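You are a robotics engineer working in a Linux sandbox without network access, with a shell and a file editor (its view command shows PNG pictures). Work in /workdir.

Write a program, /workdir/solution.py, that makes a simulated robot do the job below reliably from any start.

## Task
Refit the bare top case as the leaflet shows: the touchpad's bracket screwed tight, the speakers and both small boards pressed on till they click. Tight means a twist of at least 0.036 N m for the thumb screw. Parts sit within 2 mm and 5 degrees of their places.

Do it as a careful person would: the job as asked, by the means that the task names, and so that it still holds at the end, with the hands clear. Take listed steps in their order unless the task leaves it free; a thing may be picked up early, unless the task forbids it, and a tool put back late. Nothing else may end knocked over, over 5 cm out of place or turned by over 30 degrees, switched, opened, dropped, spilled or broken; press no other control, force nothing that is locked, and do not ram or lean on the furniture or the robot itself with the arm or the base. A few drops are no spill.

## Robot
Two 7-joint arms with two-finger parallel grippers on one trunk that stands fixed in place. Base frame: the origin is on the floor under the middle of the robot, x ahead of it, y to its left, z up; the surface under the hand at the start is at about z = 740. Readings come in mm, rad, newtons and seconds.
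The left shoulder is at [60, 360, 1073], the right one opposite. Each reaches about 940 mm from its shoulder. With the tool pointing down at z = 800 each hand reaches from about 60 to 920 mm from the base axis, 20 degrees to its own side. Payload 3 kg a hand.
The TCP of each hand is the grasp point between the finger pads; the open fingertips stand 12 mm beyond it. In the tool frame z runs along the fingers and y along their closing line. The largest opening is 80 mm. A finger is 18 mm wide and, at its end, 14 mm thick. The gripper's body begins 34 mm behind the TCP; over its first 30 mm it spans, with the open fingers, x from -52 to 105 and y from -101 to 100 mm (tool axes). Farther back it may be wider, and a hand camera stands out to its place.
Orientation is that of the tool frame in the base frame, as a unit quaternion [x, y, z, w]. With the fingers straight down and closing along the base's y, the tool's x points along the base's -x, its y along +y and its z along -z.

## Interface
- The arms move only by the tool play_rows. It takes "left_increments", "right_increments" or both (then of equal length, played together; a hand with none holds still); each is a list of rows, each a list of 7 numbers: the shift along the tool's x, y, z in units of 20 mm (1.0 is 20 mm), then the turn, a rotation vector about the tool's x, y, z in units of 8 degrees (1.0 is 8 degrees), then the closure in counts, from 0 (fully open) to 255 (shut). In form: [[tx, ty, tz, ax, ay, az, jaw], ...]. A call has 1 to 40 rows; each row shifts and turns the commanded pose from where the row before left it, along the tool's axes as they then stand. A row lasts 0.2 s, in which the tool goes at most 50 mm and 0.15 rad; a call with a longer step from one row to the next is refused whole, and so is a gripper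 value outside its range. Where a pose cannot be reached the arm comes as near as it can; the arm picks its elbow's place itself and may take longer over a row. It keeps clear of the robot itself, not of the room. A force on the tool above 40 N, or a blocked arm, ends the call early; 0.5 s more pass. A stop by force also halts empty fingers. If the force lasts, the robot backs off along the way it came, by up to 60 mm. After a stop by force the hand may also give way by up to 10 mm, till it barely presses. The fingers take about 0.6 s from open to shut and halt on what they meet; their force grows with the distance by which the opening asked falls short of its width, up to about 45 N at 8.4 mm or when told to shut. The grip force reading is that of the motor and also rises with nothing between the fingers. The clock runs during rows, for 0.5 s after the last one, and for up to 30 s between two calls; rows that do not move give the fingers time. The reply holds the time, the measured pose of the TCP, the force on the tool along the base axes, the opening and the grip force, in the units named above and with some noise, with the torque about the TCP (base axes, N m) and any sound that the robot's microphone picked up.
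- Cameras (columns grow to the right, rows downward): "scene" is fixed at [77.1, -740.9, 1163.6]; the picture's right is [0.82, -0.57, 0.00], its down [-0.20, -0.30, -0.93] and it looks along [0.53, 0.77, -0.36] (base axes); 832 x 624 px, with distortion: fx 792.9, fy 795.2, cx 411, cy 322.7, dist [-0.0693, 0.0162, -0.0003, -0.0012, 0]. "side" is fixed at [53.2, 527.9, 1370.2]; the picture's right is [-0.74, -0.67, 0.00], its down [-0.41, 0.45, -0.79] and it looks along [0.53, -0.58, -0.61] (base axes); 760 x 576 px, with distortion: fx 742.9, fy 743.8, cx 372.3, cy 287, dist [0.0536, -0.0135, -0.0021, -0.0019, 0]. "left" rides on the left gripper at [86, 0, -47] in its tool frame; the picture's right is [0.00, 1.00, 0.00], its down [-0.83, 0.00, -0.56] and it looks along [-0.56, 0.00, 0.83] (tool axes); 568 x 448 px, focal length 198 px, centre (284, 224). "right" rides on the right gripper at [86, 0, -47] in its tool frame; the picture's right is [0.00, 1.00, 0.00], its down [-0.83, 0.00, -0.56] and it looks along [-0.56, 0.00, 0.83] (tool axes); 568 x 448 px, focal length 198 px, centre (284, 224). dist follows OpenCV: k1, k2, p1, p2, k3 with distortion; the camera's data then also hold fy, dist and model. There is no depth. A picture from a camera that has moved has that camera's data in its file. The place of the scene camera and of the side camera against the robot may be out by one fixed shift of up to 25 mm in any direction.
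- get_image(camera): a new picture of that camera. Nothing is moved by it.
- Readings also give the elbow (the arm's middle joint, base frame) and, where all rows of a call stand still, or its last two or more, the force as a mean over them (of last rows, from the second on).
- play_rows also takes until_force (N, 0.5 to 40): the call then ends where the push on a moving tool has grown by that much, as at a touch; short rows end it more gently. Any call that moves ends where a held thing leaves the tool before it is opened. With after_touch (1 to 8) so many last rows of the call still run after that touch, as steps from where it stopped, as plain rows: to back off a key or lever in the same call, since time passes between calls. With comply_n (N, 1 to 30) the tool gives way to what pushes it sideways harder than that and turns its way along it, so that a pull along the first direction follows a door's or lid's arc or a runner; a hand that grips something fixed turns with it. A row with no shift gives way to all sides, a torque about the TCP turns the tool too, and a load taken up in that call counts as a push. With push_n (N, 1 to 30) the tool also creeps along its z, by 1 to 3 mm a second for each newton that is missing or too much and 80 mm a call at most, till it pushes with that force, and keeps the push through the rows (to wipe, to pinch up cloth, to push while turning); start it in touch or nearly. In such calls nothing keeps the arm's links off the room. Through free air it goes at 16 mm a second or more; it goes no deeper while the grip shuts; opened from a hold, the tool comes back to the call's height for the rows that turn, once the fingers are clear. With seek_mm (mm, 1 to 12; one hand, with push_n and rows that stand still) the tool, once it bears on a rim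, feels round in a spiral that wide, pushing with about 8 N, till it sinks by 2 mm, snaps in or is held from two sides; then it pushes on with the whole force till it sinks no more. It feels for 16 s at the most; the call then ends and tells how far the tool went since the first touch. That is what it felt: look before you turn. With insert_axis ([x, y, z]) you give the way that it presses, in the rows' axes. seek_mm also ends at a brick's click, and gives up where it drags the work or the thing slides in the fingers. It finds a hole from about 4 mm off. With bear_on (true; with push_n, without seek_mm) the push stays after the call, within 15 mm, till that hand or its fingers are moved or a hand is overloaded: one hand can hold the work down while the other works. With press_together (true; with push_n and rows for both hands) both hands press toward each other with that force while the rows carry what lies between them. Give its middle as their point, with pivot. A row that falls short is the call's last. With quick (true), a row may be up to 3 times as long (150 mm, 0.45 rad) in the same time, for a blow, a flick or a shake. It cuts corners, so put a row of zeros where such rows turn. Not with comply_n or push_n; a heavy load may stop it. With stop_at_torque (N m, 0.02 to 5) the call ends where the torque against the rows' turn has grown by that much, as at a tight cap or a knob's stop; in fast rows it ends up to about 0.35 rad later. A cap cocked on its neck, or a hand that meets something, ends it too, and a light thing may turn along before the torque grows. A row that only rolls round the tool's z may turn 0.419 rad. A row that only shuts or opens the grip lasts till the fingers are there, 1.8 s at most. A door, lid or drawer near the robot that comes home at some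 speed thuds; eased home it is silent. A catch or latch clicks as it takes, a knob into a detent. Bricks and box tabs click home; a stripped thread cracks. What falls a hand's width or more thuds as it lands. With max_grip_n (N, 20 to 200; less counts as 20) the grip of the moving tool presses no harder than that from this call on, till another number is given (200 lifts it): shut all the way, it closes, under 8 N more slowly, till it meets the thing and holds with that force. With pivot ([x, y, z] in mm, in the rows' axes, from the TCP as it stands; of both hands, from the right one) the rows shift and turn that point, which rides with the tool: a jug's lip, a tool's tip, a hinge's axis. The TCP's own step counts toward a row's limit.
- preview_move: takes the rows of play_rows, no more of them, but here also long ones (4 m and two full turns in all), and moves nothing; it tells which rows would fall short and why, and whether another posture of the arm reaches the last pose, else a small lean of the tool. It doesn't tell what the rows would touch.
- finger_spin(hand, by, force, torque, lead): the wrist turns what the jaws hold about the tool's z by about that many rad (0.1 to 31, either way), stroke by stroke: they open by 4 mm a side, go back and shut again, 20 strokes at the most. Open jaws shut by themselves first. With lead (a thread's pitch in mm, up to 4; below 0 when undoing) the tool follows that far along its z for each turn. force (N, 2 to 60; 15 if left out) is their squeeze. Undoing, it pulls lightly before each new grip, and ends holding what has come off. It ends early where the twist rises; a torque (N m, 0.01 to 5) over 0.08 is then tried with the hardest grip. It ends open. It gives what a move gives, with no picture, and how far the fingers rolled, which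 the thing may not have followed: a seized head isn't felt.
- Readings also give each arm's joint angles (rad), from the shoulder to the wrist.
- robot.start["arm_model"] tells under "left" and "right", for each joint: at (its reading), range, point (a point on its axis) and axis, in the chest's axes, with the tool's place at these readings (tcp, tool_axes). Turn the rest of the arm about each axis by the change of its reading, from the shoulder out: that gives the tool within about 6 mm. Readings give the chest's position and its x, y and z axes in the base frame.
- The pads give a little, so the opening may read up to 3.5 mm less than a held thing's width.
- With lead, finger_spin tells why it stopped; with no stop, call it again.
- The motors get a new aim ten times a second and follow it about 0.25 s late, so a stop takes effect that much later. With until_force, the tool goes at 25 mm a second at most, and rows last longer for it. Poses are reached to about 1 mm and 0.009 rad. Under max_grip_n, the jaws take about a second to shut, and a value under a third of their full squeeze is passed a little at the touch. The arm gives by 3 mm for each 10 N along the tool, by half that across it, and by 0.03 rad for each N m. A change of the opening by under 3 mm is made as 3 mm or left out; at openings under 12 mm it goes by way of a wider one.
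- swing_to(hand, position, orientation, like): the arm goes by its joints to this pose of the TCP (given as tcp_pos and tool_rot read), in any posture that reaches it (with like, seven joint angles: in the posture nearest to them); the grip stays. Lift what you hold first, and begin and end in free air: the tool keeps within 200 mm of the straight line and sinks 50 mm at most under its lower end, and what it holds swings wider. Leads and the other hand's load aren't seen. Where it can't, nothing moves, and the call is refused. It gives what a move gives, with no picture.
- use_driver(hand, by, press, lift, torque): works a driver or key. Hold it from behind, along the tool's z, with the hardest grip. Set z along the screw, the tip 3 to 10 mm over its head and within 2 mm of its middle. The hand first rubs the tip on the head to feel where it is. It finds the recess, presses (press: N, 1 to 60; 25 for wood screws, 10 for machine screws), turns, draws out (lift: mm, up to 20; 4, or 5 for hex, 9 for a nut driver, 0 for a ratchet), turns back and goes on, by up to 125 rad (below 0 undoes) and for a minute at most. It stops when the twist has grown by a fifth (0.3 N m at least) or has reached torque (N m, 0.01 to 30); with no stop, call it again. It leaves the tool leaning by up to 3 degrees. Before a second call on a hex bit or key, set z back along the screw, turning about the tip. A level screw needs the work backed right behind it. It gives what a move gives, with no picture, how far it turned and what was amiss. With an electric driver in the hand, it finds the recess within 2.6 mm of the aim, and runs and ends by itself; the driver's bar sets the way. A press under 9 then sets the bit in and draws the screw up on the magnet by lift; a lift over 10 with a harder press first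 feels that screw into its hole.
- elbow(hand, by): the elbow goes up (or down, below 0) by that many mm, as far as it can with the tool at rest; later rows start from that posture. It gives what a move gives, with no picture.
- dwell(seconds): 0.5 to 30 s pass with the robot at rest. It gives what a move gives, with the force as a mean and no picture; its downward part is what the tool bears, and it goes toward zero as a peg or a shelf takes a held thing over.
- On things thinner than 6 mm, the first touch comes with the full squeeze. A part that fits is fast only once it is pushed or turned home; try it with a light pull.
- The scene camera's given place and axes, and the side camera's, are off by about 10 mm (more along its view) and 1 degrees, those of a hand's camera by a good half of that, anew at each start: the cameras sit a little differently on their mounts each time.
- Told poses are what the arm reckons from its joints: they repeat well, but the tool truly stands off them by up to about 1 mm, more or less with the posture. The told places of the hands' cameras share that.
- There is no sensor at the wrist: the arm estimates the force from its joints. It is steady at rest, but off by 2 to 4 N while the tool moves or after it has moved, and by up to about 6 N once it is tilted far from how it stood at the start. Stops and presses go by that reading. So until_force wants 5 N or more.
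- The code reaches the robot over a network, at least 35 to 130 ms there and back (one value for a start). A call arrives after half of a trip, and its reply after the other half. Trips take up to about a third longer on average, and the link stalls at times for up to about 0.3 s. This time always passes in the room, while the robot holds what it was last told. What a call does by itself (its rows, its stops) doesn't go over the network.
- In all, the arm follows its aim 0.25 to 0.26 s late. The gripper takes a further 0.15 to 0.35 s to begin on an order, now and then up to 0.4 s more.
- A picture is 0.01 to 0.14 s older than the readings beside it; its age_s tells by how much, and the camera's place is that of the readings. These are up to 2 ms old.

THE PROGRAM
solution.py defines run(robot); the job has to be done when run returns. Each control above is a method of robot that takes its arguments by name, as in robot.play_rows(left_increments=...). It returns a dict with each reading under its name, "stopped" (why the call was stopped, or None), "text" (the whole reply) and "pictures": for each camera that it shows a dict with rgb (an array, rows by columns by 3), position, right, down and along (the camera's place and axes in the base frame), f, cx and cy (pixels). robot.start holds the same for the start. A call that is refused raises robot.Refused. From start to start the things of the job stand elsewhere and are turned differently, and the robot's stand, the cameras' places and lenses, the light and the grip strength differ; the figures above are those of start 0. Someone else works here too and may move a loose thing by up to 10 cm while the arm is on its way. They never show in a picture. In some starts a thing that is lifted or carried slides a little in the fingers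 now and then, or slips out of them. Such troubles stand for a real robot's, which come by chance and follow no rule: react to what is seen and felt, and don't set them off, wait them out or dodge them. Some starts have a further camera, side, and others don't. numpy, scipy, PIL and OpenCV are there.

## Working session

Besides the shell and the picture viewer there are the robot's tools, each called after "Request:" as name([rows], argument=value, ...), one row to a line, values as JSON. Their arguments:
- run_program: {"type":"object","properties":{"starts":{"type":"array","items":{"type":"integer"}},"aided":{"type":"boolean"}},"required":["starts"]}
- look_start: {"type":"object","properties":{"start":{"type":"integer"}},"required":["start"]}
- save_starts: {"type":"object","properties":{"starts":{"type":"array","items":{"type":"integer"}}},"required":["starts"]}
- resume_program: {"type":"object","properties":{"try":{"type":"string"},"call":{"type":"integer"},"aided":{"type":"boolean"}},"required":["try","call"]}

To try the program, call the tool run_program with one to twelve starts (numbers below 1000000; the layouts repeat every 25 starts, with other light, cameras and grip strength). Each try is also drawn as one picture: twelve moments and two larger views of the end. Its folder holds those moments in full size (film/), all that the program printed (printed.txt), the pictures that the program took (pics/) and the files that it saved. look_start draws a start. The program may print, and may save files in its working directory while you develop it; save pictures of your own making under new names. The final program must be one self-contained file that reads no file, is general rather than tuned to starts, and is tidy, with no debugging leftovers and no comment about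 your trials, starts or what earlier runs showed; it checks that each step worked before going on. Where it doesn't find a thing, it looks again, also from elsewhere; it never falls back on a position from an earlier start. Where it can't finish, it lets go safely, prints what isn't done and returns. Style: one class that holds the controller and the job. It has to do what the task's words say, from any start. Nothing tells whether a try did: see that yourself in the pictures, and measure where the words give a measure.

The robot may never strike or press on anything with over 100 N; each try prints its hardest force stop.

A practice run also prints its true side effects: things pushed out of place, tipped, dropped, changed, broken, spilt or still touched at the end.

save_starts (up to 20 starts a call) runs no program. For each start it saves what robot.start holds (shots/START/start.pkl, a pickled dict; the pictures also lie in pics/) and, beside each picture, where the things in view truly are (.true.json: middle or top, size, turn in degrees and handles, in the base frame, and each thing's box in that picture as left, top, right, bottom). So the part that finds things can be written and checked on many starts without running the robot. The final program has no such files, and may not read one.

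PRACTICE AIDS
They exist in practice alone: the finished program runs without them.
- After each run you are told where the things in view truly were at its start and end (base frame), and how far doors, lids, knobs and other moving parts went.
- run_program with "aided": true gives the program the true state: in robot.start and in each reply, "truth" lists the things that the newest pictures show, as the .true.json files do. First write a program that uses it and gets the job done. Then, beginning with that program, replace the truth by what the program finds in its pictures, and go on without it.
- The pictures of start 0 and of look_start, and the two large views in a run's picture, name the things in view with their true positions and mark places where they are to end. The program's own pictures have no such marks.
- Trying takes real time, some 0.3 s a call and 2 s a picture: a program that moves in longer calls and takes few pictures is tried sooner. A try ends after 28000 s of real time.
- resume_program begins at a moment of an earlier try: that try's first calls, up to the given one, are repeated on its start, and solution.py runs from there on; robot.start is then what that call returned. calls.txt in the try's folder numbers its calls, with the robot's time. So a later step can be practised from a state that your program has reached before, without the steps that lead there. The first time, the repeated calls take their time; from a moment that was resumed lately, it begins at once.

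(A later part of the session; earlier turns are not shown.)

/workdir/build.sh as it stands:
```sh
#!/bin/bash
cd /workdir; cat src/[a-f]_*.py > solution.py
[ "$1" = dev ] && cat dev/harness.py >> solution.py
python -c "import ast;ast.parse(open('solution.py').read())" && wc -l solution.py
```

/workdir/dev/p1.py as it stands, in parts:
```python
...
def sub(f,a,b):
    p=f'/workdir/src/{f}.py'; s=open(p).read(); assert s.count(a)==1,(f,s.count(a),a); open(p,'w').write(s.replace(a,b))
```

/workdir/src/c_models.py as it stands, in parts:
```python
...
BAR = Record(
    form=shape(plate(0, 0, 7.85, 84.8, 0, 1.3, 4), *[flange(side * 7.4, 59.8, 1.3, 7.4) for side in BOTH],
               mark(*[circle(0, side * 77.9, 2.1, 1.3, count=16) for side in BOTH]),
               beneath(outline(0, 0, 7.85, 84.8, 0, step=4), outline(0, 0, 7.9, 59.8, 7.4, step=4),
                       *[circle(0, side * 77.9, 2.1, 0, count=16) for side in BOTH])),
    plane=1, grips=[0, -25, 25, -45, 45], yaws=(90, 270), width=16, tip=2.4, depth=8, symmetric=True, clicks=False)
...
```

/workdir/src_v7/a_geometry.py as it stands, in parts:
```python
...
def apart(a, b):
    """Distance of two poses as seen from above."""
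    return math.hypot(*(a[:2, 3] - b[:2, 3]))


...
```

```bash
cd /workdir; cat src/a_geometry.py src/b_shapes.py src/c_models.py
```

```text
"""Refit a laptop's top case with two arms, guided by the cameras on their hands."""
import math
from contextlib import suppress
from functools import partial
from itertools import product
from types import SimpleNamespace as Record

import cv2
import numpy as np
from scipy import fft
from scipy.optimize import least_squares
from scipy.spatial.transform import Rotation


# ---------------------------------------------------------------- poses (mm, degrees)

def turn(*vector):
    """Rotation matrix of a rotation vector."""
    return cv2.Rodrigues(np.radians(np.array(vector, float)))[0]


def pose(position=(0, 0, 0), rotation=np.eye(3)):
    matrix = np.eye(4)
    matrix[:3, :3], matrix[:3, 3] = rotation, position
    return matrix


def level(x, y, z, yaw=0):
    return pose((x, y, z), turn(0, 0, yaw))


def tipped(angle):
    return pose(rotation=turn(0, angle, 0))


def nudge(six):
    """Pose of a shift and a rotation vector."""
    return pose(six[:3], turn(*six[3:6]))


def six_of(matrix):
    return np.r_[matrix[:3, 3], Rotation.from_matrix(matrix[:3, :3]).as_rotvec(degrees=True)]


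def inverse(matrix):
    return pose(-matrix[:3, 3] @ matrix[:3, :3], matrix[:3, :3].T)


def moved(matrix, points):
    return np.asarray(points, float) @ matrix[:3, :3].T + matrix[:3, 3]


def carried(matrices, points):
    """The same points at each of several poses."""
    matrices = np.asarray(matrices)
    return points @ matrices[:, :3, :3].transpose(0, 2, 1) + matrices[:, None, :3, 3]


def shifted(matrix, shift):
    return pose(shift) @ matrix


def raised(matrix, height):
    return shifted(matrix, (0, 0, height))


def heading(matrix):
    return math.degrees(math.atan2(matrix[1, 0] - matrix[0, 1], matrix[0, 0] + matrix[1, 1]))


def tilt(matrix):
    return math.degrees(math.acos(np.clip(matrix[2, 2], -1, 1)))


def roll(matrix):
    """How far a pose is tipped about its own y."""
    return math.degrees(math.atan2(-matrix[2, 0], matrix[2, 2]))


def wrapped(angle, period=360):
    return (angle + period / 2) % period - period / 2


def apart(a, b):
    """Distance of two poses as seen from above."""
    return math.hypot(*(a[:2, 3] - b[:2, 3]))


def around(matrix, radius):
    """The square area (x from, x to, y from, y to) about a pose."""
    x, y = matrix[:2, 3]
    return x - radius, x + radius, y - radius, y + radius



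# ---------------------------------------------------------------- shapes
# A shape is a list of solids and of points on its edges. A solid is (x, y, half length, half
# width, bottom, top, round); an edge point is (place, direction, side it is seen from).

def line(a, b, seen_from=(0, 0, 0), step=2.0):
    a, b = np.array(a, float), np.array(b, float)
    length = np.linalg.norm(b - a)
    count = max(2, round(length / step))
    along = np.arange(1, count + 1)[:, None] / (count + 1)
    return np.hstack([a + along * (b - a), np.tile(np.r_[(b - a) / length, seen_from], (count, 1))])


def outline(x, y, a, b, z, side=0, step=2.0):
    """A rectangle; side 1 keeps the edges that face the eye, side -1 the others."""
    corners = np.array([(x - a, y - b, z), (x + a, y - b, z), (x + a, y + b, z), (x - a, y + b, z)])
    outward = side * np.array([(0, -1, 0), (1, 0, 0), (0, 1, 0), (-1, 0, 0)])
    return np.vstack([line(corners[i], corners[(i + 1) % 4], outward[i], step) for i in range(4)])


def circle(x, y, radius, z, side=0, count=None):
    angle = np.linspace(0, 2 * np.pi, count or max(10, round(4 * radius)), endpoint=False)
    cos, sin, zero = np.cos(angle), np.sin(angle), 0 * angle
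    return np.c_[x + radius * cos, y + radius * sin, z + zero, -sin, cos, zero, side * cos, side * sin, zero]


def mark(*edges):
    return [], np.vstack(edges)


def beneath(*edges):
    """Edges that show only when a thing has been tipped over."""
    edges = np.vstack(edges)
    edges[:, 6:] = 0, 0, -1
    return [], edges


def plate(x, y, a, b, bottom, top, step=2.0):
    """A box so thin that the two edges of a side merge in a picture."""
    edges = [outline(x, y, a, b, top, -1, step), outline(x, y, a, b, (bottom + top) / 2, 1, step)]
    return [(x, y, a, b, bottom, top, 0)], np.vstack(edges)


def block(x, y, a, b, bottom, top, step=2.0):
    edges = [outline(x, y, a, b, top, 0, step), outline(x, y, a, b, bottom, 1, step)]
    edges += [line((x + i * a, y + j * b, bottom), (x + i * a, y + j * b, top)) for i in (-1, 1) for j in (-1, 1)]
    return [(x, y, a, b, bottom, top, 0)], np.vstack(edges)


def flange(x, half, bottom, top):
    edges = [line((x, -half, top), (x, half, top), step=4)]
    edges += [line((x, y, bottom), (x, y, top)) for y in (-half, half)]
    return [(x, 0, 0.5, half, bottom, top, 0)], np.vstack(edges)


def drum(x, y, radius, bottom, top, count=None):
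    edges = [circle(x, y, radius, top, 0, count), circle(x, y, radius, bottom, 0, count)]
    return [(x, y, radius, radius, bottom, top, 1)], np.vstack(edges)


def solid(x, y, a, b, bottom, top, is_round=0):
    return [(x, y, a, b, bottom, top, is_round)], np.zeros((0, 9))


def stadium(radius, straight, z):
    ends = circle(0, 0, radius, z, count=18)
    ends[:, 1] += straight * np.sign(ends[:, 1])
    return np.vstack([ends] + [line((x, -straight, z), (x, straight, z)) for x in (-radius, radius)])


def shape(*pieces, flanks=False):
    return Record(solids=np.array([s for piece in pieces for s in piece[0]], float).reshape(-1, 7),
                  edges=np.vstack([piece[1] for piece in pieces]), flanks=flanks)


def hidden(solids, eye, points):
    """Which points lie behind or inside one of the solids, as seen from the eye."""
    ray = (points - eye)[:, None, :]
    ray = np.where(np.abs(ray) < 1e-6, 1e-6, ray)
    middle = np.c_[solids[:, :2], solids[:, 4:6].mean(1)] - eye
    half = np.c_[solids[:, 2:4], (solids[:, 5] - solids[:, 4]) / 2] - 0.08
    enter = (middle / ray - half / np.abs(ray)).max(2)
    leave = (middle / ray + half / np.abs(ray)).min(2)
    square = (ray[..., :2] ** 2).sum(2)
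    nearest = (ray[..., :2] * middle[:, :2]).sum(2) / square
    chord = np.sqrt(np.maximum(nearest ** 2 - ((middle[:, :2] ** 2).sum(1) - half[:, 0] ** 2) / square, 0))
    is_round = solids[:, 6] > 0
    enter = np.where(is_round, np.maximum(enter, nearest - chord), enter)
    leave = np.where(is_round, np.minimum(leave, nearest + chord), leave)
    return ((enter < leave) & (enter < 1) & (leave > 0)).any(1)


def contour(form, eye):
    """Places and directions of the edge points that an eye sees, in the shape's frame."""
    edges = [form.edges]
    for x, y, radius, _, bottom, top, is_round in form.solids if form.flanks else ():
        distance = math.hypot(eye[0] - x, eye[1] - y)
        if is_round and distance > 2 * radius:
            for sign in (-1, 1):
                angle = math.atan2(eye[1] - y, eye[0] - x) + sign * math.acos(radius / distance)
                at = (x + radius * math.cos(angle), y + radius * math.sin(angle))
                edges.append(line((*at, bottom), (*at, top), step=1))
    edges = np.vstack(edges)
    edges = edges[((eye - edges[:, :3]) * edges[:, 6:]).sum(1) >= 0]
    if len(form.solids):
        edges = edges[~hidden(form.solids, eye, edges[:, :3])]
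    return edges[:, :3], edges[:, 3:6]


def clearance(things, points):
    """The least gap between things and each set of points; a gap upward counts double."""
    least = np.full(points.shape[:-2], 40.0)
    for thing in things:
        local = np.moveaxis(moved(inverse(thing.pose), points), -1, 0)
        low, high = local.reshape(3, -1).min(1), local.reshape(3, -1).max(1)
        for x, y, a, b, bottom, top, is_round in thing.form.solids:
            if max(x - a - high[0], low[0] - x - a, y - b - high[1], low[1] - y - b, 2 * (low[2] - top)) < 40:
                dx, dy = np.abs(local[0] - x), np.abs(local[1] - y)
                beside = np.hypot(dx, dy) - a if is_round else np.maximum(dx - a, dy - b)
                above = np.maximum(2 * (local[2] - top), bottom - 6 - local[2])
                least = np.minimum(least, np.maximum(beside, above).min(-1))
    return least


def surface(things, points):
    """The height of the things' tops at points (x, y)."""
    heights = np.zeros(points.shape[:-1])
    for thing in things:
        local = (points - thing.pose[:2, 3]) @ thing.pose[:2, :2]
        for x, y, a, b, _, top, _ in thing.form.solids:
            inside = (np.abs(local - (x, y)) < (a, b)).all(-1)
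            heights = np.maximum(heights, inside * (thing.pose[2, 3] + top))
    return heights


def cloud(xs, ys, zs):
    return np.stack(np.meshgrid(xs, ys, zs), -1).reshape(-1, 3).astype(float)


def underside(form):
    """Points that cover the bottoms of a shape's solids."""
    return np.vstack([cloud(np.linspace(x - a, x + a, 2 + int(a / 4)), np.linspace(y - b, y + b, 2 + int(b / 4)), [z])
                      for x, y, a, b, z, _, _ in form.solids])


# ---------------------------------------------------------------- the case, the job board and the parts
# The case's frame lies in the middle of its floor, x toward the keyboard. A part's frame lies in the
# middle of its bottom, y along it; a screw's in the middle of its head, z away from the shank.

BOTH = (-1, 1)
BENCH_HEIGHT = 740
BENCH, MAT = -12.5, -4.5
WINDOW_X = -50.15
HOLES = [(WINDOW_X + x, y) for y in (54.5, -54.5) for x in (18, -18)]
PINS = [(WINDOW_X, 54.5), (WINDOW_X, -54.5), (46, 78), (46, -78), (-31, 122), (-31, 88), (-31, -84), (-31, -126),
        (-69, 131.7), (-69, 78.3), (-69, -78.3), (-69, -131.7)]

CASE = shape(mark(outline(35.95, 0, 44.03, 131.05, 0.5, step=4), outline(16.48, -1.27, 17.85, 66.9, 0.9, step=3),
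                  outline(66.67, 43.25, 6.5, 9.3, 0.9), outline(WINDOW_X, 0, 22.35, 41.4, 0, 1, 3),
                  outline(0, 0, 93.6, 143.6, 3.7, -1, 5), *[circle(*hole, 3.5, 2.7, -1, 16) for hole in HOLES],
                  *[circle(*hole, 1.25, 2.7, 0, 8) for hole in HOLES]))
GROUND = shape(solid(0, 0, 2000, 2000, -99, BENCH), solid(-35, 0, 170, 390, -99, MAT),
               solid(-83, 0, 10.6, 143.6, -99, 0), solid(32.9, 0, 60.7, 143.6, -99, 0.5),
               *[solid(0, side * 92.5, 93.6, 51.1, -99, 0) for side in BOTH])
FIXTURES = shape(*[solid(side * 91, 0, 3, 144, MAT, 3.7) for side in BOTH],
                 *[solid(0, side * 142.5, 94, 1.5, MAT, 3.7) for side in BOTH],
                 *[solid(i * 87, j * 147, 13, 3, MAT, 2) for i in BOTH for j in BOTH],
                 *[solid(i * 97, j * 137, 3, 13, MAT, 2) for i in BOTH for j in BOTH],
                 *[solid(*pin, 1.5, 1.5, 0, 9, 1) for pin in PINS], *[solid(*hole, 3.5, 3.5, 0, 2.7, 1) for hole in HOLES],
                 solid(78, -250, 13, 68, MAT, 8), solid(50, 237, 13, 25, MAT, 4), solid(-45, 250, 18, 43, MAT, 4),
                 solid(-135.5, 200, 7, 18, MAT, 3.5), solid(-135.5, 300, 7, 18, MAT, 3.5),
                 solid(-10, -215, 6.5, 15.5, MAT, 3.5), solid(-10, -305, 8, 18, MAT, 3.5),
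                 solid(-106.7, -225, 14, 9, MAT, 4), solid(-103.3, -325, 14, 9, MAT, 4), solid(120, 330, 14, 43, MAT, 42),
                 solid(0, 750, 400, 300, BENCH, 120), solid(0, -820, 400, 300, BENCH, 60))
LEAFLET = shape(mark(line((0, -210, 0), (0, 210, 0), step=6),
                     *[line((0, side * 210, 0), (135, side * 210, 265), step=6) for side in BOTH]))
LEAFLET_ROOM, UNSEEN_LEAFLET_ROOM = (
    shape(*[solid(94 + z / 2, 0, 100, half, z, z + 10) for z in range(0, 280, 10)]) for half in (245, 400))

SCREW = shape(drum(0, 0, 4.8, -3.3, 3.3, 28), drum(0, 0, 1.15, -7.7, -3.3, 4), flanks=True)
SCREW_HEAD = shape(drum(0, 0, 4.8, -3.3, 3.3, 28), flanks=True)
THUMB_SCREW = Record(form=SCREW, width=9.6, depth=2, clicks=False)
UPRIGHT, LEANING, LYING, UPSIDE_DOWN = 0, 46, 90, 180
SCREW_HEIGHT = {UPRIGHT: 7.7, LEANING: 5.9, LYING: 4.9, UPSIDE_DOWN: 3.4}
SCREW_STARTED, SCREW_TIGHT = 10.5, 7.5

# Of each part: the height of its main edges; where along it, from which sides, how wide and how far
# above its bottom the fingers take it; and how far it sinks onto its place from the first possible touch.
TOUCHPAD = Record(
    form=shape(plate(0, 0, 26, 46, 4.2, 5.2, 3), plate(0, 0, 18.05, 36.05, 5.2, 6.3, 3),
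               block(0, 18, 6.9, 6.9, 6.3, 15), solid(0, 0, 22, 41, 0, 4)),
    plane=5.5, grips=[18], yaws=(0, 90, 180, 270), width=14, tip=8.5, depth=4.5, symmetric=False, clicks=False)
BRACKET = Record(
    form=shape(plate(0, 0, 27, 60.9, 0, 1.1, 4), *[flange(side * 26.3, 30, 1.1, 6.8) for side in BOTH],
               mark(outline(0, 18, 9.9, 9.9, 1.1), outline(0, -18.1, 2.1, 18.1, 1.1, step=3),
                    *[circle(x, y, 1.9 if x else 1.6, 1.1) for x in (-18, 0, 18) for y in (-54.45, 54.45)])),
    plane=1, grips=[0, -15, 15], yaws=(90, 270), width=54, tip=2.7, depth=8.5, symmetric=False, clicks=False)
SPEAKER = Record(
    form=shape(block(0, 0, 8.15, 21.55, 0, 9.15), *[solid(0, side * 26.8, 5.4, 5.4, 0, 2.6, 1) for side in BOTH],
               mark(stadium(6, 7.15, 9.15), stadium(3.3, 7.15, 9.15),
                    *[circle(0, side * 26.8, radius, 2.65) for side in BOTH for radius in (1.9, 5.4)]),
               beneath(outline(0, 0, 8.15, 21.55, 0), *[circle(0, side * 26.8, radius, 0) for side in BOTH for radius in (1.9, 5.4)])),
    plane=9, grips=[0], yaws=(90, 270), width=16.5, tip=5, depth=8, symmetric=True, clicks=True)
POWER_BOARD = Record(
    form=shape(plate(0, 0, 9.05, 22, 0.8, 1.2), block(0, 4.45, 6, 6.5, 1.2, 8.8), plate(0, -7.8, 2.7, 2.7, 2.6, 4.2),
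               mark(*[circle(0, side * 17.05, 1.9, 1.2) for side in BOTH])),
    plane=2, grips=[4.45], yaws=(90, 270), width=12, tip=3.2, depth=6.5, symmetric=False, clicks=True)
PORT_BOARD = Record(
    form=shape(plate(0, 0, 12, 26, 0.8, 1.2), block(0, -6.7, 6.35, 7.6, 1.2, 8.2), block(0, 10.95, 7, 3, 1.2, 5),
               mark(*[circle(0, side * 21, 1.9, 1.2) for side in BOTH])),
    plane=2, grips=[-6.7], yaws=(90, 270), width=13, tip=3.2, depth=6.5, symmetric=False, clicks=True)
BAR = Record(
    form=shape(plate(0, 0, 7.85, 84.8, 0, 1.3, 4), *[flange(side * 7.4, 59.8, 1.3, 7.4) for side in BOTH],
               mark(*[circle(0, side * 77.9, 2.1, 1.3, count=16) for side in BOTH]),
               beneath(outline(0, 0, 7.85, 84.8, 0, step=4), outline(0, 0, 7.9, 59.8, 7.4, step=4),
                       *[circle(0, side * 77.9, 2.1, 0, count=16) for side in BOTH])),
    plane=1, grips=[0, -25, 25, -45, 45], yaws=(90, 270), width=16, tip=2.4, depth=8, symmetric=True, clicks=False)

STEPS_BEFORE_SCREWS = [("touchpad", TOUCHPAD, (WINDOW_X, 0, -3.8)), ("bracket", BRACKET, (WINDOW_X, 0, 2.7))]
STEPS_AFTER_SCREWS = [("left speaker", SPEAKER, (-69, 105, 0.2)), ("right speaker", SPEAKER, (-69, -105, 0.2)),
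                      ("power button board", POWER_BOARD, (-31.1, 105, 2)), ("port board", PORT_BOARD, (-31.1, -105, 2)),
                      ("support bar", BAR, (45.95, 0, 1))]


# ---------------------------------------------------------------- the hands

SIDE = {"left": 1, "right": -1}
OTHER = {"left": "right", "right": "left"}
DOWN = np.diag([-1.0, 1, -1])
FINGERTIP = 12.3
LEANS = (0, -8, -15, -20, 10, 20, 25, 30, 38, 46)
CAMERA = pose((86, 0, -47), np.array([[0, -0.8269, -0.5623], [1, 0, 0], [0, -0.5623, 0.8269]]))


def pointing(yaw, lean=0):
    """The tool's rotation: straight down, leant about the closing line, and turned about the vertical."""
    return turn(0, 0, yaw) @ turn(0, lean, 0) @ DOWN


def hand_points(closed, opened):
    """Points on the hand, in the tool's frame, while the jaws move between two openings."""
    inner, outer = closed / 2, opened / 2 + 14
    pad = np.linspace(inner, outer, math.ceil((outer - inner) / 3) + 1)
    finger = np.vstack([cloud(np.linspace(-9, 9, 7), pad, [FINGERTIP]), cloud((-9, 0, 9), (inner, outer), (7, 0)),
                        cloud((-11, 11), [outer + 5], [-8]), cloud((-12, 12), [outer + 16], [-20])])
    body = np.vstack([cloud((-26, 0, 26), np.linspace(-101, 101, 11), [-36]), cloud((-34, 34), (-101, 0, 101), [-95])])
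    camera = np.vstack([cloud([101], (-16, 16), [-36]), cloud([114], (-16, 16), [-62])])
    return np.vstack([finger, finger * (1, -1, 1), body, camera, circle(0, 0, 90, -115, count=12)[:, :3],
                      circle(0, 0, 100, -200, count=12)[:, :3]])


def hand_outlines(opening):
    """Corners of convex pieces that hide the room from the hand's camera."""
    pieces = [cloud((-33, 33), (-102, 102), (-33, -50))]
    for half, profile in ((10, [(-0.7, 13), (15, 13), (-0.7, -10), (19, -10)]), (12, [(16, -2), (4, -8), (20, -36), (43, -33)])):
        pieces += [[(x, side * (opening / 2 + y), z) for x in (-half, half) for y, z in profile] for side in BOTH]
    return pieces


def pads(opening):
    """The edges of the finger pads that the hand's camera sees well."""
    edges = []
    for side in BOTH:
        a, b, c = side * (opening / 2 + np.array([0, 9, 14]))
        edges += [line((9.1, a, 9.7), (9.1, c, 9.7), step=0.5), line((9.1, b, -5), (9.1, b, 9.7), step=0.7),
                  line((9.1, c, -3), (9.1, c, 9.7), step=0.7), line((-9.4, a, -5), (-9.4, b, -5), step=0.5)]
    return shape(mark(*edges))
```

```bash
cd /workdir; cat src/d_vision.py src/e_grips.py
```

```text
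# ---------------------------------------------------------------- vision
# A view holds a picture, its lens, the camera's pose and the pixels that the hand leaves free.

def view_of(picture, position, opening, mount):
    """The view of a hand camera's picture, taken with the TCP at a position."""
    left, _, right = np.linalg.svd(np.c_[picture["right"], picture["down"], picture["along"]])
    rotation = left @ right
    view = Record(image=np.asarray(picture["rgb"], np.float32), focal=picture["f"], opening=opening,
                  centre=np.array([picture["cx"], picture["cy"]]) - 0.5, light=np.percentile(np.max(picture["rgb"], 2), 70),
                  told=pose(position + rotation @ CAMERA[:3, :3].T @ CAMERA[:3, 3], rotation))
    return mounted(view, mount)


def mounted(view, mount):
    """Give a view the pose of a camera that is off its drawn place by mount."""
    free = np.ones(view.image.shape[:2], np.uint8)
    for corners in hand_outlines(view.opening):
        pixels = project(view, moved(inverse(CAMERA @ mount), corners))
        cv2.fillConvexPoly(free, cv2.convexHull(pixels.round().astype(np.int32)), 0)
    view.camera, view.free = view.told @ mount, free > 0
    return view


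def project(view, points):
    """Pixels of points given in the camera's frame."""
    return view.centre + view.focal * points[..., :2] / np.maximum(points[..., 2:], 1)


def sample(image, pixels):
    flat = pixels.astype(np.float32).reshape(pixels.shape[0], -1, 2)
    values = cv2.remap(image, flat, None, cv2.INTER_LINEAR, borderMode=cv2.BORDER_REPLICATE)
    return values.reshape(pixels.shape[:-1] + image.shape[2:])


def in_sight(view, pixels):
    """Which pixels lie in the picture and show nothing of the hand."""
    inside = ((pixels > 5) & (pixels < np.array(view.free.shape[::-1]) - 6)).all(-1)
    index = np.where(inside[..., None], pixels, 0).round().astype(int)
    return inside & view.free[index[..., 1], index[..., 0]]


def visible(view, form, to_camera, blockers=()):
    """Edge points of a shape that a view shows: places, pixels and normals in the picture."""
    points, directions = contour(form, inverse(to_camera)[:3, 3])
    seen = moved(to_camera, points)
    pixels = project(view, seen)
    along = project(view, moved(to_camera, points + 0.1 * directions)) - pixels
    length = np.linalg.norm(along, axis=1)
    keep = in_sight(view, pixels) & (seen[:, 2] > 25) & (length > 0.02 * view.focal / np.abs(seen[:, 2]))
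    for thing in blockers:
        to_thing = inverse(thing.pose) @ view.camera
        keep[keep] = ~hidden(thing.form.solids, to_thing[:3, 3], moved(to_thing, seen[keep]))
    along = along[keep] / length[keep, None]
    return points[keep], pixels[keep], along[:, ::-1] * (1, -1)


def trace(view, pixels, normals, reach):
    """The most likely edge along each normal: its offset in pixels and its contrast."""
    step = max(0.25, reach / 10)
    steps = np.arange(-reach - 4 * step, reach + 4.01 * step, step)
    across = pixels[:, None] + steps[:, None] * normals[:, None]
    along = (normals[:, ::-1] * (1, -1))[:, None]
    profile = sum(sample(view.image, across + k * along) for k in (-0.8, 0, 0.8)) / 3
    slope = np.linalg.norm(profile[:, 4:] - profile[:, :-4], axis=2) / math.sqrt(3)
    slope = cv2.GaussianBlur(slope, (5, 1), 1.2)
    middle, steps = slope[:, 2:-2], steps[4:-4]
    peak = (middle >= slope[:, 1:-3]) & (middle >= slope[:, 3:-1])
    merit = peak * middle ** (0.5 if reach <= 2 else 1) * np.exp(-0.7 * (steps / reach) ** 2)
    best, row = merit.argmax(1), np.arange(len(slope))
    before, at, after = slope[row, best], slope[row, best + 2], slope[row, best + 4]
    refinement = np.clip((before - after) / np.minimum(before - 2 * at + after, -1e-3), -1, 1)
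    return steps[best] + step * refinement, at * (merit[row, best] > 0)


def adjust(sightings, to_cameras, start, spread, reaches, blockers=()):
    """Fit parameters so that the edges of shapes meet those in the views.

    sightings are pairs of a shape and a view; to_cameras turns the parameters into the pose of each
    shape in its camera, and spread is how far each parameter may be from zero. Gives the parameters
    and the share of the edges that the pictures bear out.
    """
    values, support, count = np.array(start, float), 0.0, 0
    for reach in reaches:
        matches, trusts, support, count = [], [], 0.0, 0
        for index, ((form, view), to_camera) in enumerate(zip(sightings, to_cameras(values))):
            points, pixels, normals = visible(view, form, to_camera, blockers)
            if len(points):
                offset, contrast = trace(view, pixels, normals, reach)
                matches.append((index, view, points, normals, (pixels * normals).sum(1) + offset))
                trusts.append(np.clip((contrast - 2) / 5, 0, 1))
                support += (trusts[-1] * np.exp(-(offset / 0.9) ** 2)).sum()
                count += len(points)
        if count < 12:
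            return values, 0.0

        def errors(trial):
            poses = to_cameras(trial)
            return np.concatenate([(project(view, moved(poses[i], points)) * normals).sum(1) - found
                                   for i, view, points, normals, found in matches])

        trust, error = np.concatenate(trusts) / max(1, reach / 2) ** 2, errors(values)
        slopes = np.stack([(errors(values + step) - error) / 0.01 for step in 0.01 * np.eye(len(values))], 1)
        change, stiffness = np.zeros(len(values)), 1 / np.square(spread)
        for width in (reach / 2, reach / 3, reach / 4, reach / 4):
            weight = trust / (1 + ((error + slopes @ change) / width) ** 2)
            change = -np.linalg.solve(slopes.T @ (slopes * weight[:, None]) + np.diag(stiffness),
                                      slopes.T @ (weight * error) + stiffness * values)
        values += change
    return values, support / count


def fit(form, guess, views, spread, reaches=(5, 3, 2, 1.5, 1.5), blockers=()):
    """The pose near a guess at which a shape fits the views, and how well it does."""
    cameras = [inverse(view.camera) @ guess for view in views]

    def to_cameras(values):
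        change = nudge(values)
        return [camera @ change for camera in cameras]

    values, support = adjust([(form, view) for view in views], to_cameras, np.zeros(6), spread, reaches, blockers)
    return guess @ nudge(values), support


def grid(area, step):
    """Points (x, y) that cover an area (x from, x to, y from, y to)."""
    xs, ys = np.arange(area[0], area[1], step), np.arange(area[2], area[3], step)
    return np.stack(np.meshgrid(xs, ys, indexing="ij"), -1).astype(float)


def plan_view(view, points, height):
    """A view laid out on a grid at some height: colours, and where the view shows them."""
    seen = moved(inverse(view.camera), np.dstack([points, np.broadcast_to(height, points.shape[:2])]))
    pixels = project(view, seen)
    return sample(view.image, pixels), in_sight(view, pixels) & (seen[..., 2] > 25)


def edge_field(views, points, height):
    """Edges of the views' plan as complex numbers whose angle is twice the edge's direction."""
    total, weights = 0, 1e-3
    for view in views:
        colours, shown = plan_view(view, points, height)
        dx, dy = (cv2.Sobel(colours, -1, *order, scale=1 / 8) for order in ((0, 1), (1, 0)))
        doubled = ((dx + 1j * dy) ** 2).mean(2)
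        offset = np.linalg.norm(points - view.camera[:2, 3], axis=2)
        above = view.camera[2, 3] - height
        weight = shown * (100 * above / (offset ** 2 + above ** 2)) ** 2
        total = total + weight * doubled / (np.abs(doubled) + 30)
        weights = weights + weight
    return total / weights


def search(form, heights, views, area, yaws, step, count, angle=UPRIGHT):
    """The best poses of a shape, tipped by an angle, in an area; heights are (of its frame, of its main edges over that)."""
    base, plane = heights
    points, directions = (moved(tipped(angle), each) for each in contour(form, moved(tipped(-angle), (0, 0, 1e4))))
    keep = (np.abs(points[:, 2] - plane) < 3.1) & (np.abs(directions[:, 2]) < 0.5)
    places = (points[keep, 0] + 1j * points[keep, 1]) / step
    doubled = -(directions[keep, 0] + 1j * directions[keep, 1]) ** 2
    margin = math.ceil(np.abs(places).max()) + 2
    points = grid(np.array(area) + margin * step * np.array([-1, 1, -1, 1]), step)
    size = [fft.next_fast_len(n) for n in points.shape[:2]]
    blur = np.exp(-12 * (fft.fftfreq(size[0])[:, None] ** 2 + fft.fftfreq(size[1]) ** 2))
    spectrum = (fft.fft2(edge_field(views, points, base + plane), size) * blur).astype(np.complex64)
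    points = points[margin:-margin, margin:-margin]
    best, best_yaw = np.zeros(points.shape[:2], np.float32), np.zeros(points.shape[:2])
    groups = [group for group in (doubled.real > 0, doubled.real <= 0) if group.any()]
    for yaw in yaws:
        spin, score = np.exp(1j * math.radians(yaw)), 1
        for group in groups:
            template, turned = np.zeros(size, np.complex64), places[group] * spin
            np.add.at(template, (turned.real.round().astype(int), turned.imag.round().astype(int)), doubled[group] * spin ** 2)
            match = fft.ifft2(spectrum * fft.fft2(template).conj()).real[margin:, margin:] / group.sum()
            score = score * np.maximum(match[:best.shape[0], :best.shape[1]], 0) ** (0.25 + group.mean() / 2)
        best_yaw[score > best] = yaw
        best = np.maximum(best, score)
    return [level(*points[i, j], base, best_yaw[i, j]) @ tipped(angle) for i, j in peaks(best, round(6 / step), count)]


def peaks(score, radius, count):
    """Indices of the highest local maxima of a map."""
    score = score.astype(np.float32)
    tops = np.argwhere((score >= cv2.dilate(score, np.ones((2 * radius + 1,) * 2))) & (score > 0))
    tops = tops[np.argsort(-score[tops[:, 0], tops[:, 1]])[:5 * count]]
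    twins = np.tril(np.abs(tops[:, None] - tops).max(2) <= radius, -1)
    return tops[~twins.any(1)][:count]


def calibrate(views, case):
    """Find a camera's mount from its views of the case, taken from far to near with open jaws."""
    values, spread = np.zeros(12), np.array([8, 8, 8, 1, 1, 1, 20, 20, 1.5, 0.05, 0.05, 2])
    seen = []

    def to_cameras(trial):
        cases = [inverse(view.told @ nudge(trial[:6])) @ case @ nudge(trial[6:]) for view in views]
        return cases + [inverse(CAMERA @ nudge(trial[:6]))] * len(views)

    def misfit(trial):
        gaps = [six_of(inverse(found) @ expected) * (1, 1, 1, 2, 2, 2) * support ** 2
                for (found, support), expected in zip(seen, to_cameras(trial))]
        return np.concatenate(gaps + [trial / spread])

    for view in views:
        mounted(view, nudge(values[:6]))
        guesses = [case @ nudge(values[6:])]
        for lift in (0,) if seen else (-8, 0, 8):
            yaws = heading(guesses[0]) + np.arange(-2, 3)
            guesses += search(CASE, (guesses[0][2, 3] + lift, 0.5), [view], around(guesses[0], 30), yaws, 2, 1)
        found, support = best_of(fit(CASE, guess, [view], (5, 5, 5, 1, 1, 1), (5, 4, 3, 2, 1.5)) for guess in guesses)
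        seen.append((inverse(view.camera) @ found, support))
        values = least_squares(misfit, values, loss="soft_l1").x
    sightings = [(CASE, mounted(view, nudge(values[:6]))) for view in views]
    values, _ = adjust(sightings, to_cameras, values, spread, (3, 2))
    sightings += [(pads(view.opening), Record(**{**vars(view), "free": np.ones_like(view.free)})) for view in views]
    values, support = adjust(sightings, to_cameras, values, spread, (4, 3, 2, 1.5, 1.5))
    return nudge(values[:6]), case @ nudge(values[6:]), support


def best_of(fits):
    return max(fits, key=lambda found: found[1], default=(None, 0))


def nearest_views(views, position, count=3):
    """The views that show a point best."""
    def distance(view):
        seen = moved(inverse(view.camera), position)
        return np.linalg.norm(seen) + 1000 * (seen[2] < 25 or not in_sight(view, project(view, seen)))
    return sorted(views, key=distance)[:count]


def shade(form, place, views):
    """How bright a shape's middle line is against the picture on the whole, in the view where it is darkest."""
    points, shades = moved(place, cloud([0], np.linspace(-0.75, 0.75, 21) * form.solids[0, 3], [1.5])), [1]
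    for view in views:
        pixels = project(view, moved(inverse(view.camera), points))
        if (shown := in_sight(view, pixels)).sum() > 4:
            shades.append(np.median(sample(view.image, pixels[shown]).max(-1)) / view.light)
    return min(shades)


def fit_part(kind, guess, views, blockers=()):
    """Fit a part either way round; it lies level unless it fits clearly better aslant.

    Any straight rim matches a part's long edges, so its ends have to show as well.
    """
    views = nearest_views(views, guess[:3, 3])
    measure = partial(fit, kind.form, views=views, spread=(3, 3, 3, 4, 4, 4), reaches=(6, 4, 3, 2, 1.5, 1.5), blockers=blockers)
    guesses = [guess @ level(0, 0, 0, yaw) for yaw in ((0,) if kind.symmetric else (0, 180))]
    aslant, support = best_of(map(measure, guesses))
    if 0.38 < support < 0.65:
        rolled = best_of(measure(each @ tipped(angle)) for each in guesses for angle in (-28, 28))
        aslant, support = rolled if rolled[1] > support + 0.08 else (aslant, support)
    if tilt(aslant) > 4:
        aslant, support = best_of([(aslant, support), measure(aslant)])
    flat = fit(kind.form, level(*aslant[:3, 3], heading(aslant)), views, (2, 2, 2, 0.1, 0.1, 2), (3, 2, 1.5, 1.5), blockers)
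    found, support = flat if flat[1] > support - 0.07 else (aslant, support)
    if kind is BAR or kind is SPEAKER and tilt(found) > 20:
        support -= 0.25 * (shade(kind.form, found, views) > (0.67 if kind is BAR else 0.48))
    ends = shape((kind.form.solids, kind.form.edges[np.abs(kind.form.edges[:, 4]) < 0.7]))
    return found, min(support, fit(ends, found, views, [0.1] * 6, [1.5], blockers)[1] + 0.22)


def find_part(kind, views, area, floor, doubt):
    """The pose and support of what looks most like a part in an area, less the doubt about that pose.

    A speaker or the bar may have fallen on its side.
    """
    best = None, 0
    for angle, height, plane in [(UPRIGHT, 0, kind.plane)] + [(LYING, 8, 7)] * (kind is SPEAKER or kind is BAR):
        ranked, yaws = [], np.arange(0, 180 if kind.symmetric and not angle else 360, 230 / kind.form.edges[:, 1].max()) - 90
        for lift in (-3, 0.5, 4, 8) if best[1] < 0.7 else ():
            guesses = search(kind.form, (floor + height + lift, plane), views, area, yaws, 1.5, 50, angle)
            ranked += enumerate(guess for guess in guesses if doubt(guess) < 1)
        for rank, guess in sorted(ranked, key=lambda item: item[0]):
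            if rank < 8 or best[1] < 0.7:
                found, support = fit_part(kind, guess, views)
                best = best_of([best, (found, support - doubt(found))])
    return best


def dark_spots(views, points):
    """How much each point looks like the middle of a dark thing of a screw head's size."""
    total, weights = 0, 0.2
    for view in views:
        light = np.log(cv2.GaussianBlur(view.image.max(2), (0, 0), 0.7) + 12)
        seen = moved(inverse(view.camera), points).astype(np.float32)
        distance = np.linalg.norm(seen, axis=-1, keepdims=True)
        across = np.cross(seen, np.float32([0, 1, 0]))
        across /= np.linalg.norm(across, axis=-1, keepdims=True)
        upward = np.cross(seen / distance, across)
        core, ring = (np.stack([project(view, seen + radius * (math.cos(angle) * across + math.sin(angle) * upward))
                                for angle in np.arange(count) * 2 * np.pi / count], -2) for radius, count in ((2.5, 5), (9, 10)))
        darkness = np.sort(sample(light, ring))[..., 1:4].mean(-1) - sample(light, core).mean(-1)
        weight = in_sight(view, core).all(-1) * (seen[..., 2] > 25) * np.minimum(220 / distance[..., 0], 1.3) ** 2
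        total, weights = total + weight * np.clip(darkness, -0.2, 0.8), weights + weight
    return total / weights


def brightened(view):
    """A view in which edges in the dark count as much as those in the light."""
    return Record(**{**vars(view), "image": 80 * np.log(view.image + 12)})


def edge_picture(view):
    """A view's edges as vectors of up to unit length whose angle is twice that of the edge's normal."""
    dx, dy = (cv2.Sobel(view.image, -1, *order, scale=1 / 8) for order in ((1, 0), (0, 1)))
    doubled = ((dx + 1j * dy) ** 2).mean(2)
    doubled /= np.abs(doubled) + 5 * np.sqrt(np.abs(doubled)) + 1e-6
    return np.dstack([doubled.real, doubled.imag]).astype(np.float32)


def fit_screw(views, position, floors):
    """The pose of a screw that rests on one of the floors near a position, and how well it fits."""
    views = list(map(brightened, views))
    shifts, edges = cloud(np.arange(-6, 6.1, 0.6), np.arange(-6, 6.1, 0.6), (-0.4, 0.4)), list(map(edge_picture, views))

    def best_shift(guess):
        total, count = np.zeros(len(shifts)), 1
        for view, edge in zip(views, edges):
            to_camera = inverse(view.camera)
            _, pixels, normals = visible(view, SCREW, to_camera @ guess)
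            if len(pixels):
                slide = project(view, moved(to_camera, guess[:3, 3] + shifts)) - project(view, moved(to_camera, guess[:3, 3]))
                doubled = np.c_[normals[:, 0] ** 2 - normals[:, 1] ** 2, 2 * normals.prod(1)]
                total, count = total + (sample(edge, pixels + slide[:, None]) * doubled).sum((1, 2)), count + len(pixels)
        return shifted(guess, shifts[total.argmax()]), total.max() / count

    fits = []
    for ground in np.unique(surface(floors, position[:2] + shifts[:, :2]).round()):
        for angle, height in SCREW_HEIGHT.items():
            guess, score = best_of(best_shift(level(*position[:2], ground + height, yaw) @ tipped(angle))
                                   for yaw in (range(0, 360, 12) if angle % 180 else [0]))
            found, support = fit(SCREW, guess, views, screw_spread(guess), [1.5] * 3)
            rests = abs(surface(floors, found[:2, 3]) - ground) < 1.5
            fits.append((found, score + support / 2 - 0.15 * (not rests)))
    return best_of(fits)


def screw_spread(screw):
    """How far a screw may be off its pose: it turns only about the vertical."""
    return np.r_[1, 1, 1, 0.1 + 3 * np.abs(screw[2, :3]) * (1, 1, 0)]


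def posture(screw):
    return min(SCREW_HEIGHT, key=lambda angle: abs(angle - tilt(screw)))


# ---------------------------------------------------------------- grips
# A grip is the tool's pose in a thing's frame, once that frame is spun about its z: as symmetry allows,
# or as the closing jaws will turn the thing.

def grip(tool, width, opening, spin=np.eye(4), cost=0.0, entry=0):
    """entry is how far back along its x the tool comes down before it slides to the grip."""
    return Record(tool=tool, width=width, opening=opening, spin=spin, cost=cost, entry=entry)


def part_grips(kind, skews=(0,), rises=(0,)):
    """Grips on a part. It may lie skew between the fingers, or with one side risen by so many mm."""
    grips = []
    for along, yaw, lean, skew, rise in product(kind.grips, kind.yaws, LEANS, skews, rises):
        rotation = pointing(yaw, lean)
        middle = rotation @ (-np.clip(lean / 4, -4, 6), 0, FINGERTIP)
        corner = rotation @ (-9 * np.sign(lean), 0, FINGERTIP)
        tool = pose((-middle[0], along - middle[1], max(kind.tip - 0.6 * abs(rise), 2.4) - corner[2]), rotation)
        spin = level(0, along, 0, skew) @ tipped(math.degrees(math.asin(2 * rise / kind.width))) @ level(0, -along, 0)
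        cost = abs(along - kind.grips[0]) / 20 + abs(skew) / 5 + 2 * abs(rise)
        grips.append(grip(tool, kind.width, kind.width + (14 if skew or rise else 8), spin, cost))
    return grips


def tipped_tool(angle, yaw, lean, aside, reach):
    """The tool at a tipped thing, whose origin lies aside along the tool's x; the fingertips reach past it."""
    rotation = turn(0, -angle, 0) @ pointing(yaw, lean)
    return pose(-rotation @ (aside, 0, FINGERTIP - reach), rotation)


def ear_grips(angle):
    """Grips from ear to ear of a tipped speaker; a change of the tool's lean rolls it."""
    return [grip(raised(tipped_tool(angle, yaw, lean, aside, reach), 1.3), 64.4, 72, cost=abs(aside) / 3 + 5 - reach)
            for yaw, lean, aside, reach in product((0, 180), (-8, -15, 38, 46), (0, -3, 3, -6, 6), (3, 4.5))]


def side_grips(kind, angle):
    """Grips across a part that lies on its side."""
    thickness = kind.form.solids[:, 5].max()
    frame = tipped(-angle) @ level(math.copysign(thickness / 2, angle), 0, -kind.width / 2)
    grips = part_grips(Record(grips=kind.grips, yaws=kind.yaws, width=thickness, tip=11), (0, -12, 12), (0, -1.3, 1.3, -2.4, 2.4))
    return [grip(frame @ each.tool, each.width, each.opening, frame @ each.spin @ inverse(frame), each.cost) for each in grips]


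def moving_ways(kind, angle):
    """Ways to move a part that is tipped by an angle, the best first: grips, and the angle to set it down at.

    One that is set down leaning falls onto its bottom.
    """
    crosswise = [part_grips(Record(grips=kind.grips, yaws=(0, 180), width=width, tip=tip))
                 for each, width, tip in ((SPEAKER, 43.1, 4.2), (POWER_BOARD, 13, 5.3), (PORT_BOARD, 15.2, 5.9)) if each is kind]
    aslant = part_grips(kind, (0, -12, 12), np.linspace(-3.5, 3.5, 8))
    ways = [(grips, UPRIGHT) for grips in (part_grips(kind), part_grips(kind, (-12, 12, -24, 24)), *crosswise, aslant)]
    sign = math.copysign(1, angle)
    if kind is SPEAKER and abs(angle) > 25:
        ways += [(ear_grips(angle), 35 * sign), (side_grips(kind, LYING * sign), LYING * sign)]
    if kind is BAR and abs(angle) > 25:
        ways += [(side_grips(kind, LYING * sign), 68 * sign)]
    return ways


def driving_grips():
    return [grip(tipped_tool(UPRIGHT, 0, 0, 0, 1.6), 9.6, 14, level(0, 0, 0, spin)) for spin in range(0, 360, 15)]


def head_grips(angle, squarely=False):
    """Grips on a screw's head; squarely is across the plane in which it is tipped."""
    turns = [(0, yaw) if angle % 180 else (yaw, 0) for yaw in range(0, 360, 180 if squarely else 15)]
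    grips, most = [], 3.5 if angle % 180 else 1.6
    for (spin, yaw), lean, aside in product(turns, LEANS, (0, -3, 3, -5, 5, -7, 7)):
        corner = (9 + aside * np.sign(lean)) * math.sin(math.radians(abs(lean)))
        reach = min(most, (SCREW_HEIGHT[angle] - 1.3 - corner) / math.cos(math.radians(lean)))
        if reach > most - 1.1:
            cost = aside ** 2 / 9 + 2 * abs(math.sin(math.radians(2 * yaw))) + most - reach
            grips.append(grip(tipped_tool(angle, yaw, lean, aside, reach), 9.6, 16, level(0, 0, 0, spin), cost))
    return grips


def shank_grips(angle):
    if angle == LYING:
        return [grip(tipped_tool(LYING, 0, 0, -12.3, 3.6), 2.3, 8, entry=1.8)]
    return [grip(tipped_tool(UPSIDE_DOWN, 180, 0, 0, -4.2), 2.3, 12, level(0, 0, 0, spin)) for spin in range(0, 360, 15)]


def pushers():
    """Poses of the shut fingers that push along x at a face that lies just ahead, about the origin."""
    tools = []
    for (yaw, lean), aside, height in product([(90, 0), (270, 0), *product((0, 180), LEANS)], range(-10, 11, 5), (-3, -1, 1, 2.5)):
        rotation = pointing(yaw, lean)
        edge = max(cloud((-9, 9), (-14, 14), [FINGERTIP]) @ rotation.T, key=lambda corner: corner[0])
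        overhang = max(0, rotation[0, 2] / rotation[2, 2] * (5 - height))
        tools.append(pose((-3.7 - overhang - edge[0], aside, height - edge[2]), rotation))
    return np.array(tools)


def faces(kind, place):
    """Where a thing can be pushed, along each pose's x: all round a screw's head, or outside and inside a part's sides."""
    if kind is THUMB_SCREW:
        return [level(*place[:3, 3], yaw) @ level(-kind.width / 2, 0, 0) for yaw in range(0, 360, 15)]
    middle = moved(place, (0, kind.grips[0], kind.tip))
    return [level(*middle, heading(place) + yaw) @ level(x, 0, 0) for yaw in (0, 180) for x in (-kind.width / 2, kind.width / 2 - 1)]
```

```bash
cd /workdir; cp -r src src_v8; cat dev/p1.py; cat dev/harness.py; cat dev/sh.sh; ls runs
```

```text
import re
def sub(f,a,b):
    p=f'/workdir/src/{f}.py'; s=open(p).read(); assert s.count(a)==1,(f,s.count(a),a); open(p,'w').write(s.replace(a,b))


# ================================================================ development harness
import pickle as _pk, time as _time, traceback as _tb, inspect as _insp
np.set_printoptions(suppress=True, linewidth=200, precision=2)
_LOG = open(globals().get('_LOGNAME', 'log.txt'), 'w', buffering=1)
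_KN = {id(TOUCHPAD): 'touchpad', id(BRACKET): 'bracket', id(SPEAKER): 'speaker', id(POWER_BOARD): 'power', id(PORT_BOARD): 'port', id(BAR): 'bar', id(THUMB_SCREW): 'screw'}
_FN = {id(k.form): _KN[id(k)] for k in (TOUCHPAD, BRACKET, SPEAKER, POWER_BOARD, PORT_BOARD, BAR, THUMB_SCREW)}
_FN.update({id(CASE): 'CASE', id(SCREW_HEAD): 'HEAD', id(LEAFLET): 'LEAFLET'})
_S = Record(depth=0, job=None, quiet=0)
def _log(*a): print('%6.1f' % (_S.job.reading['t'] if _S.job else 0), ' ' * _S.depth + ' '.join(map(str, a)), file=_LOG)
def _fmt(x):
    if isinstance(x, np.ndarray) and x.shape == (4, 4):
        c = _S.job.case if _S.job and _S.job.case is not None and x[2, 3] > 500 and x is not _S.job.case else np.eye(4)
        T = inverse(c) @ x
        if tilt(T) > 100 and x[2, 3] > 759: T = pose(T[:3, 3], T[:3, :3] @ DOWN)
        return '<%.1f %.1f %.1f y%.1f t%.1f>' % (*T[:3, 3], heading(T), tilt(T))
    if isinstance(x, np.ndarray): return str(x) if x.size < 8 else 'arr'
    if isinstance(x, float): return '%.2f' % x
    if isinstance(x, Record):
        if hasattr(x, 'kind'): return _KN[id(x.kind)] + (_fmt(x.pose) if x.pose is not None else '?')
        if id(x) in _KN: return _KN[id(x)]
        if id(x) in _FN: return _FN[id(x)]
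        if hasattr(x, 'grip'): return 'plan(%s c%.1f w%s %s)' % (x.hand, x.cost, x.grip.width, _fmt(x.target))
        return '.'
    if isinstance(x, (list, tuple)): return '[%s]' % (' '.join(map(_fmt, x)) if len(x) < 4 else len(x))
    return 'f' if callable(x) else str(x)
def _wrap(name, f, method=True, quiet=False, enter=True):
    def g(*a, **k):
        if _S.quiet: return f(*a, **k)
        head = name + ' ' + ' '.join(_fmt(x) for x in a[method:])
        if enter: _log(head)
        _S.depth += 1; _S.quiet += quiet; t0 = _time.process_time()
        try: r = f(*a, **k)
        except Exception as e:
            _S.depth -= 1; _S.quiet -= quiet; _log(name, '!!', repr(e)); raise
        _S.depth -= 1; _S.quiet -= quiet; dt = _time.process_time() - t0
        if r is not None or not enter: _log(name if enter else head, '->', _fmt(r), '(%.0fs)' % dt if quiet and dt > 2 else '')
        return r
    return g
for _n in 'persist install lower_onto press_on take fasten run_down tighten make_room set_aside hand_over sweep find_case survey find_leaflet examine recognise confirm head_height refit_case refit_grip come_down lift line_up set_down put_down release settle push sits'.split():
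    if hasattr(Refit, _n): setattr(Refit, _n, _wrap(_n, getattr(Refit, _n)))
for _n in 'plan screw_spots height_over'.split():
    if hasattr(Refit, _n): setattr(Refit, _n, _wrap(_n, getattr(Refit, _n), quiet=True, enter=False))
for _n in 'fit fit_part find_part fit_screw calibrate'.split():
    globals()[_n] = _wrap(_n, globals()[_n], False, True, False)

class _Proxy:
    def __init__(self, robot):
        self.r, self.start, self.Refused, self.n = robot, robot.start, robot.Refused, 0
        self.f = open('rec.pkl', 'wb') if not hasattr(robot, 'replay') else None
        self.save('start', {}, robot.start)
    def save(self, name, k, r):
        if self.f:
            r = dict(r)
            if 'pictures' in r: r['pictures'] = {c: {**p, 'rgb': None} for c, p in r['pictures'].items()}
            _pk.dump((name, k, r), self.f); self.f.flush()
    def __getattr__(self, name):
        def call(**k):
            self.n += 1
            try: r = getattr(self.r, name)(**k)
            except self.Refused as e:
                self.save(name, k, {'refused': str(e)}); _log('#%d' % self.n, name, 'REFUSED', e); raise
            self.save(name, k, r)
            if name == 'get_image': _log('#%d' % self.n, 'image', k['camera'])
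            else:
                h = k.get('hand') or ('left' if 'left_increments' in k else 'right')
                T = pose(r[h + '_tcp_pos'], Rotation.from_quat(r[h + '_tool_rot']).as_matrix()); c = _S.job.case
                T = pose((T if c is None else inverse(c) @ T)[:3, 3], T[:3, :3] @ DOWN)
                extra = [l for l in r['text'].split('\n') if l.startswith(('heard', 'stopped', 'note')) or name != 'play_rows' and ':' in l and not l.startswith(('left', 'right', 't:', 'chest'))]
                extra = ' | '.join(extra).replace("the force on the tool changed by as much as was asked; the commanded pose now lies on the row's line, as far along as the tool got", 'FORCE')
                _log('#%d' % self.n, h[0], len(k.get(h + '_increments', [])) or name, '<%.1f %.1f %.1f y%.1f t%.1f>' % (*T[:3, 3], heading(T), tilt(T)), 'w', r[h + '_grip_width'], 'F', r[h + '_ft_force'], 'J', ','.join('%.1f' % q for q in r[h + '_joint angles']),
                     ' '.join('%s=%s' % (a, b) for a, b in k.items() if not a.endswith(('increments', 'axis', 'hand'))), extra[:400])
            return r
        return call

def run(robot):
    _S.job = Refit(_Proxy(robot))
    try: _S.job.run()
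    except Exception:
        _log(_tb.format_exc()); print(_tb.format_exc()[-700:])
    print('t', _S.job.reading['t'], 'cpu', round(_time.process_time()))
#!/bin/bash
# sh.sh run from to [pattern to drop]
awk -v a=$2 -v b=$3 '$1>=a && $1<=b' /workdir/runs/$1/log.txt | grep -v -E "${4:-^$}" | sed -e 's/ J [-0-9.,]*//' -e 's/\[\. \. \.\]//; s/\[\.\]//g; s/until_force/uf/; s/stopped in row/stop/; s/  */ /3g' | cut -c1-${5:-165}
002_start1
004_start25
005_start25
006_start25
007_start1
007_start10
007_start11
007_start15
007_start18
007_start21
007_start4
007_start8
008_start13
009_start13
010_start13
011_start13
012_start10
012_start13
012_start8
013_start13
014_start12
014_start13
015_start12
015_start13
015_start14
015_start17
015_start2
015_start23
015_start24
015_start3
015_start5
015_start6
015_start7
015_start9
016_start100
016_start101
016_start104
016_start108
016_start110
016_start112
016_start115
016_start116
016_start118
016_start119
016_start122
016_start124
017_start144
017_start147
018_start127
018_start128
018_start130
018_start131
018_start132
018_start134
018_start136
018_start138
018_start139
018_start142
018_start146
018_start172
019_start136
020_start200
020_start201
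020_start203
020_start204
020_start208
020_start210
020_start211
020_start214
020_start215
020_start218
020_start220
020_start223
021_start226
021_start229
021_start233
021_start235
021_start236
021_start240
021_start241
021_start243
021_start244
021_start246
021_start247
021_start249
022_start226
022_start229
022_start243
023_start250
023_start252
023_start253
023_start255
023_start256
023_start257
023_start259
023_start262
023_start263
023_start264
023_start267
023_start270
024_start259
024_start276
024_start279
024_start283
024_start285
024_start286
024_start290
024_start291
024_start293
024_start294
024_start296
024_start297
025_start12
025_start13
025_start16
025_start22
025_start3
025_start7
026_start13
026_start16
026_start17
026_start20
026_start22
026_start6
027_start12
027_start14
027_start4
027_start6
027_start9
```

```bash
cd /workdir/dev; cat > p75.py <<'EOF'
from p1 import sub
sub('f_class','''        return found if support > 0.55 else None
''','''        faint = thing.kind is BAR and support > 0 and apart(found, thing.pose) < 5
        return found if support > (0.46 if faint else 0.55) else None
''')
sub('f_class','''        """The pose of a thing in its views, at or near where it was; None if they do not show it."""
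''','''        """The pose of a thing in its views, at or near where it was; None if they do not show it.

        The dark bar has faint edges, so less is asked of it where it is expected.
        """
''')
EOF
python p75.py; cd ..; ./build.sh dev
```

```text
1718 solution.py
```

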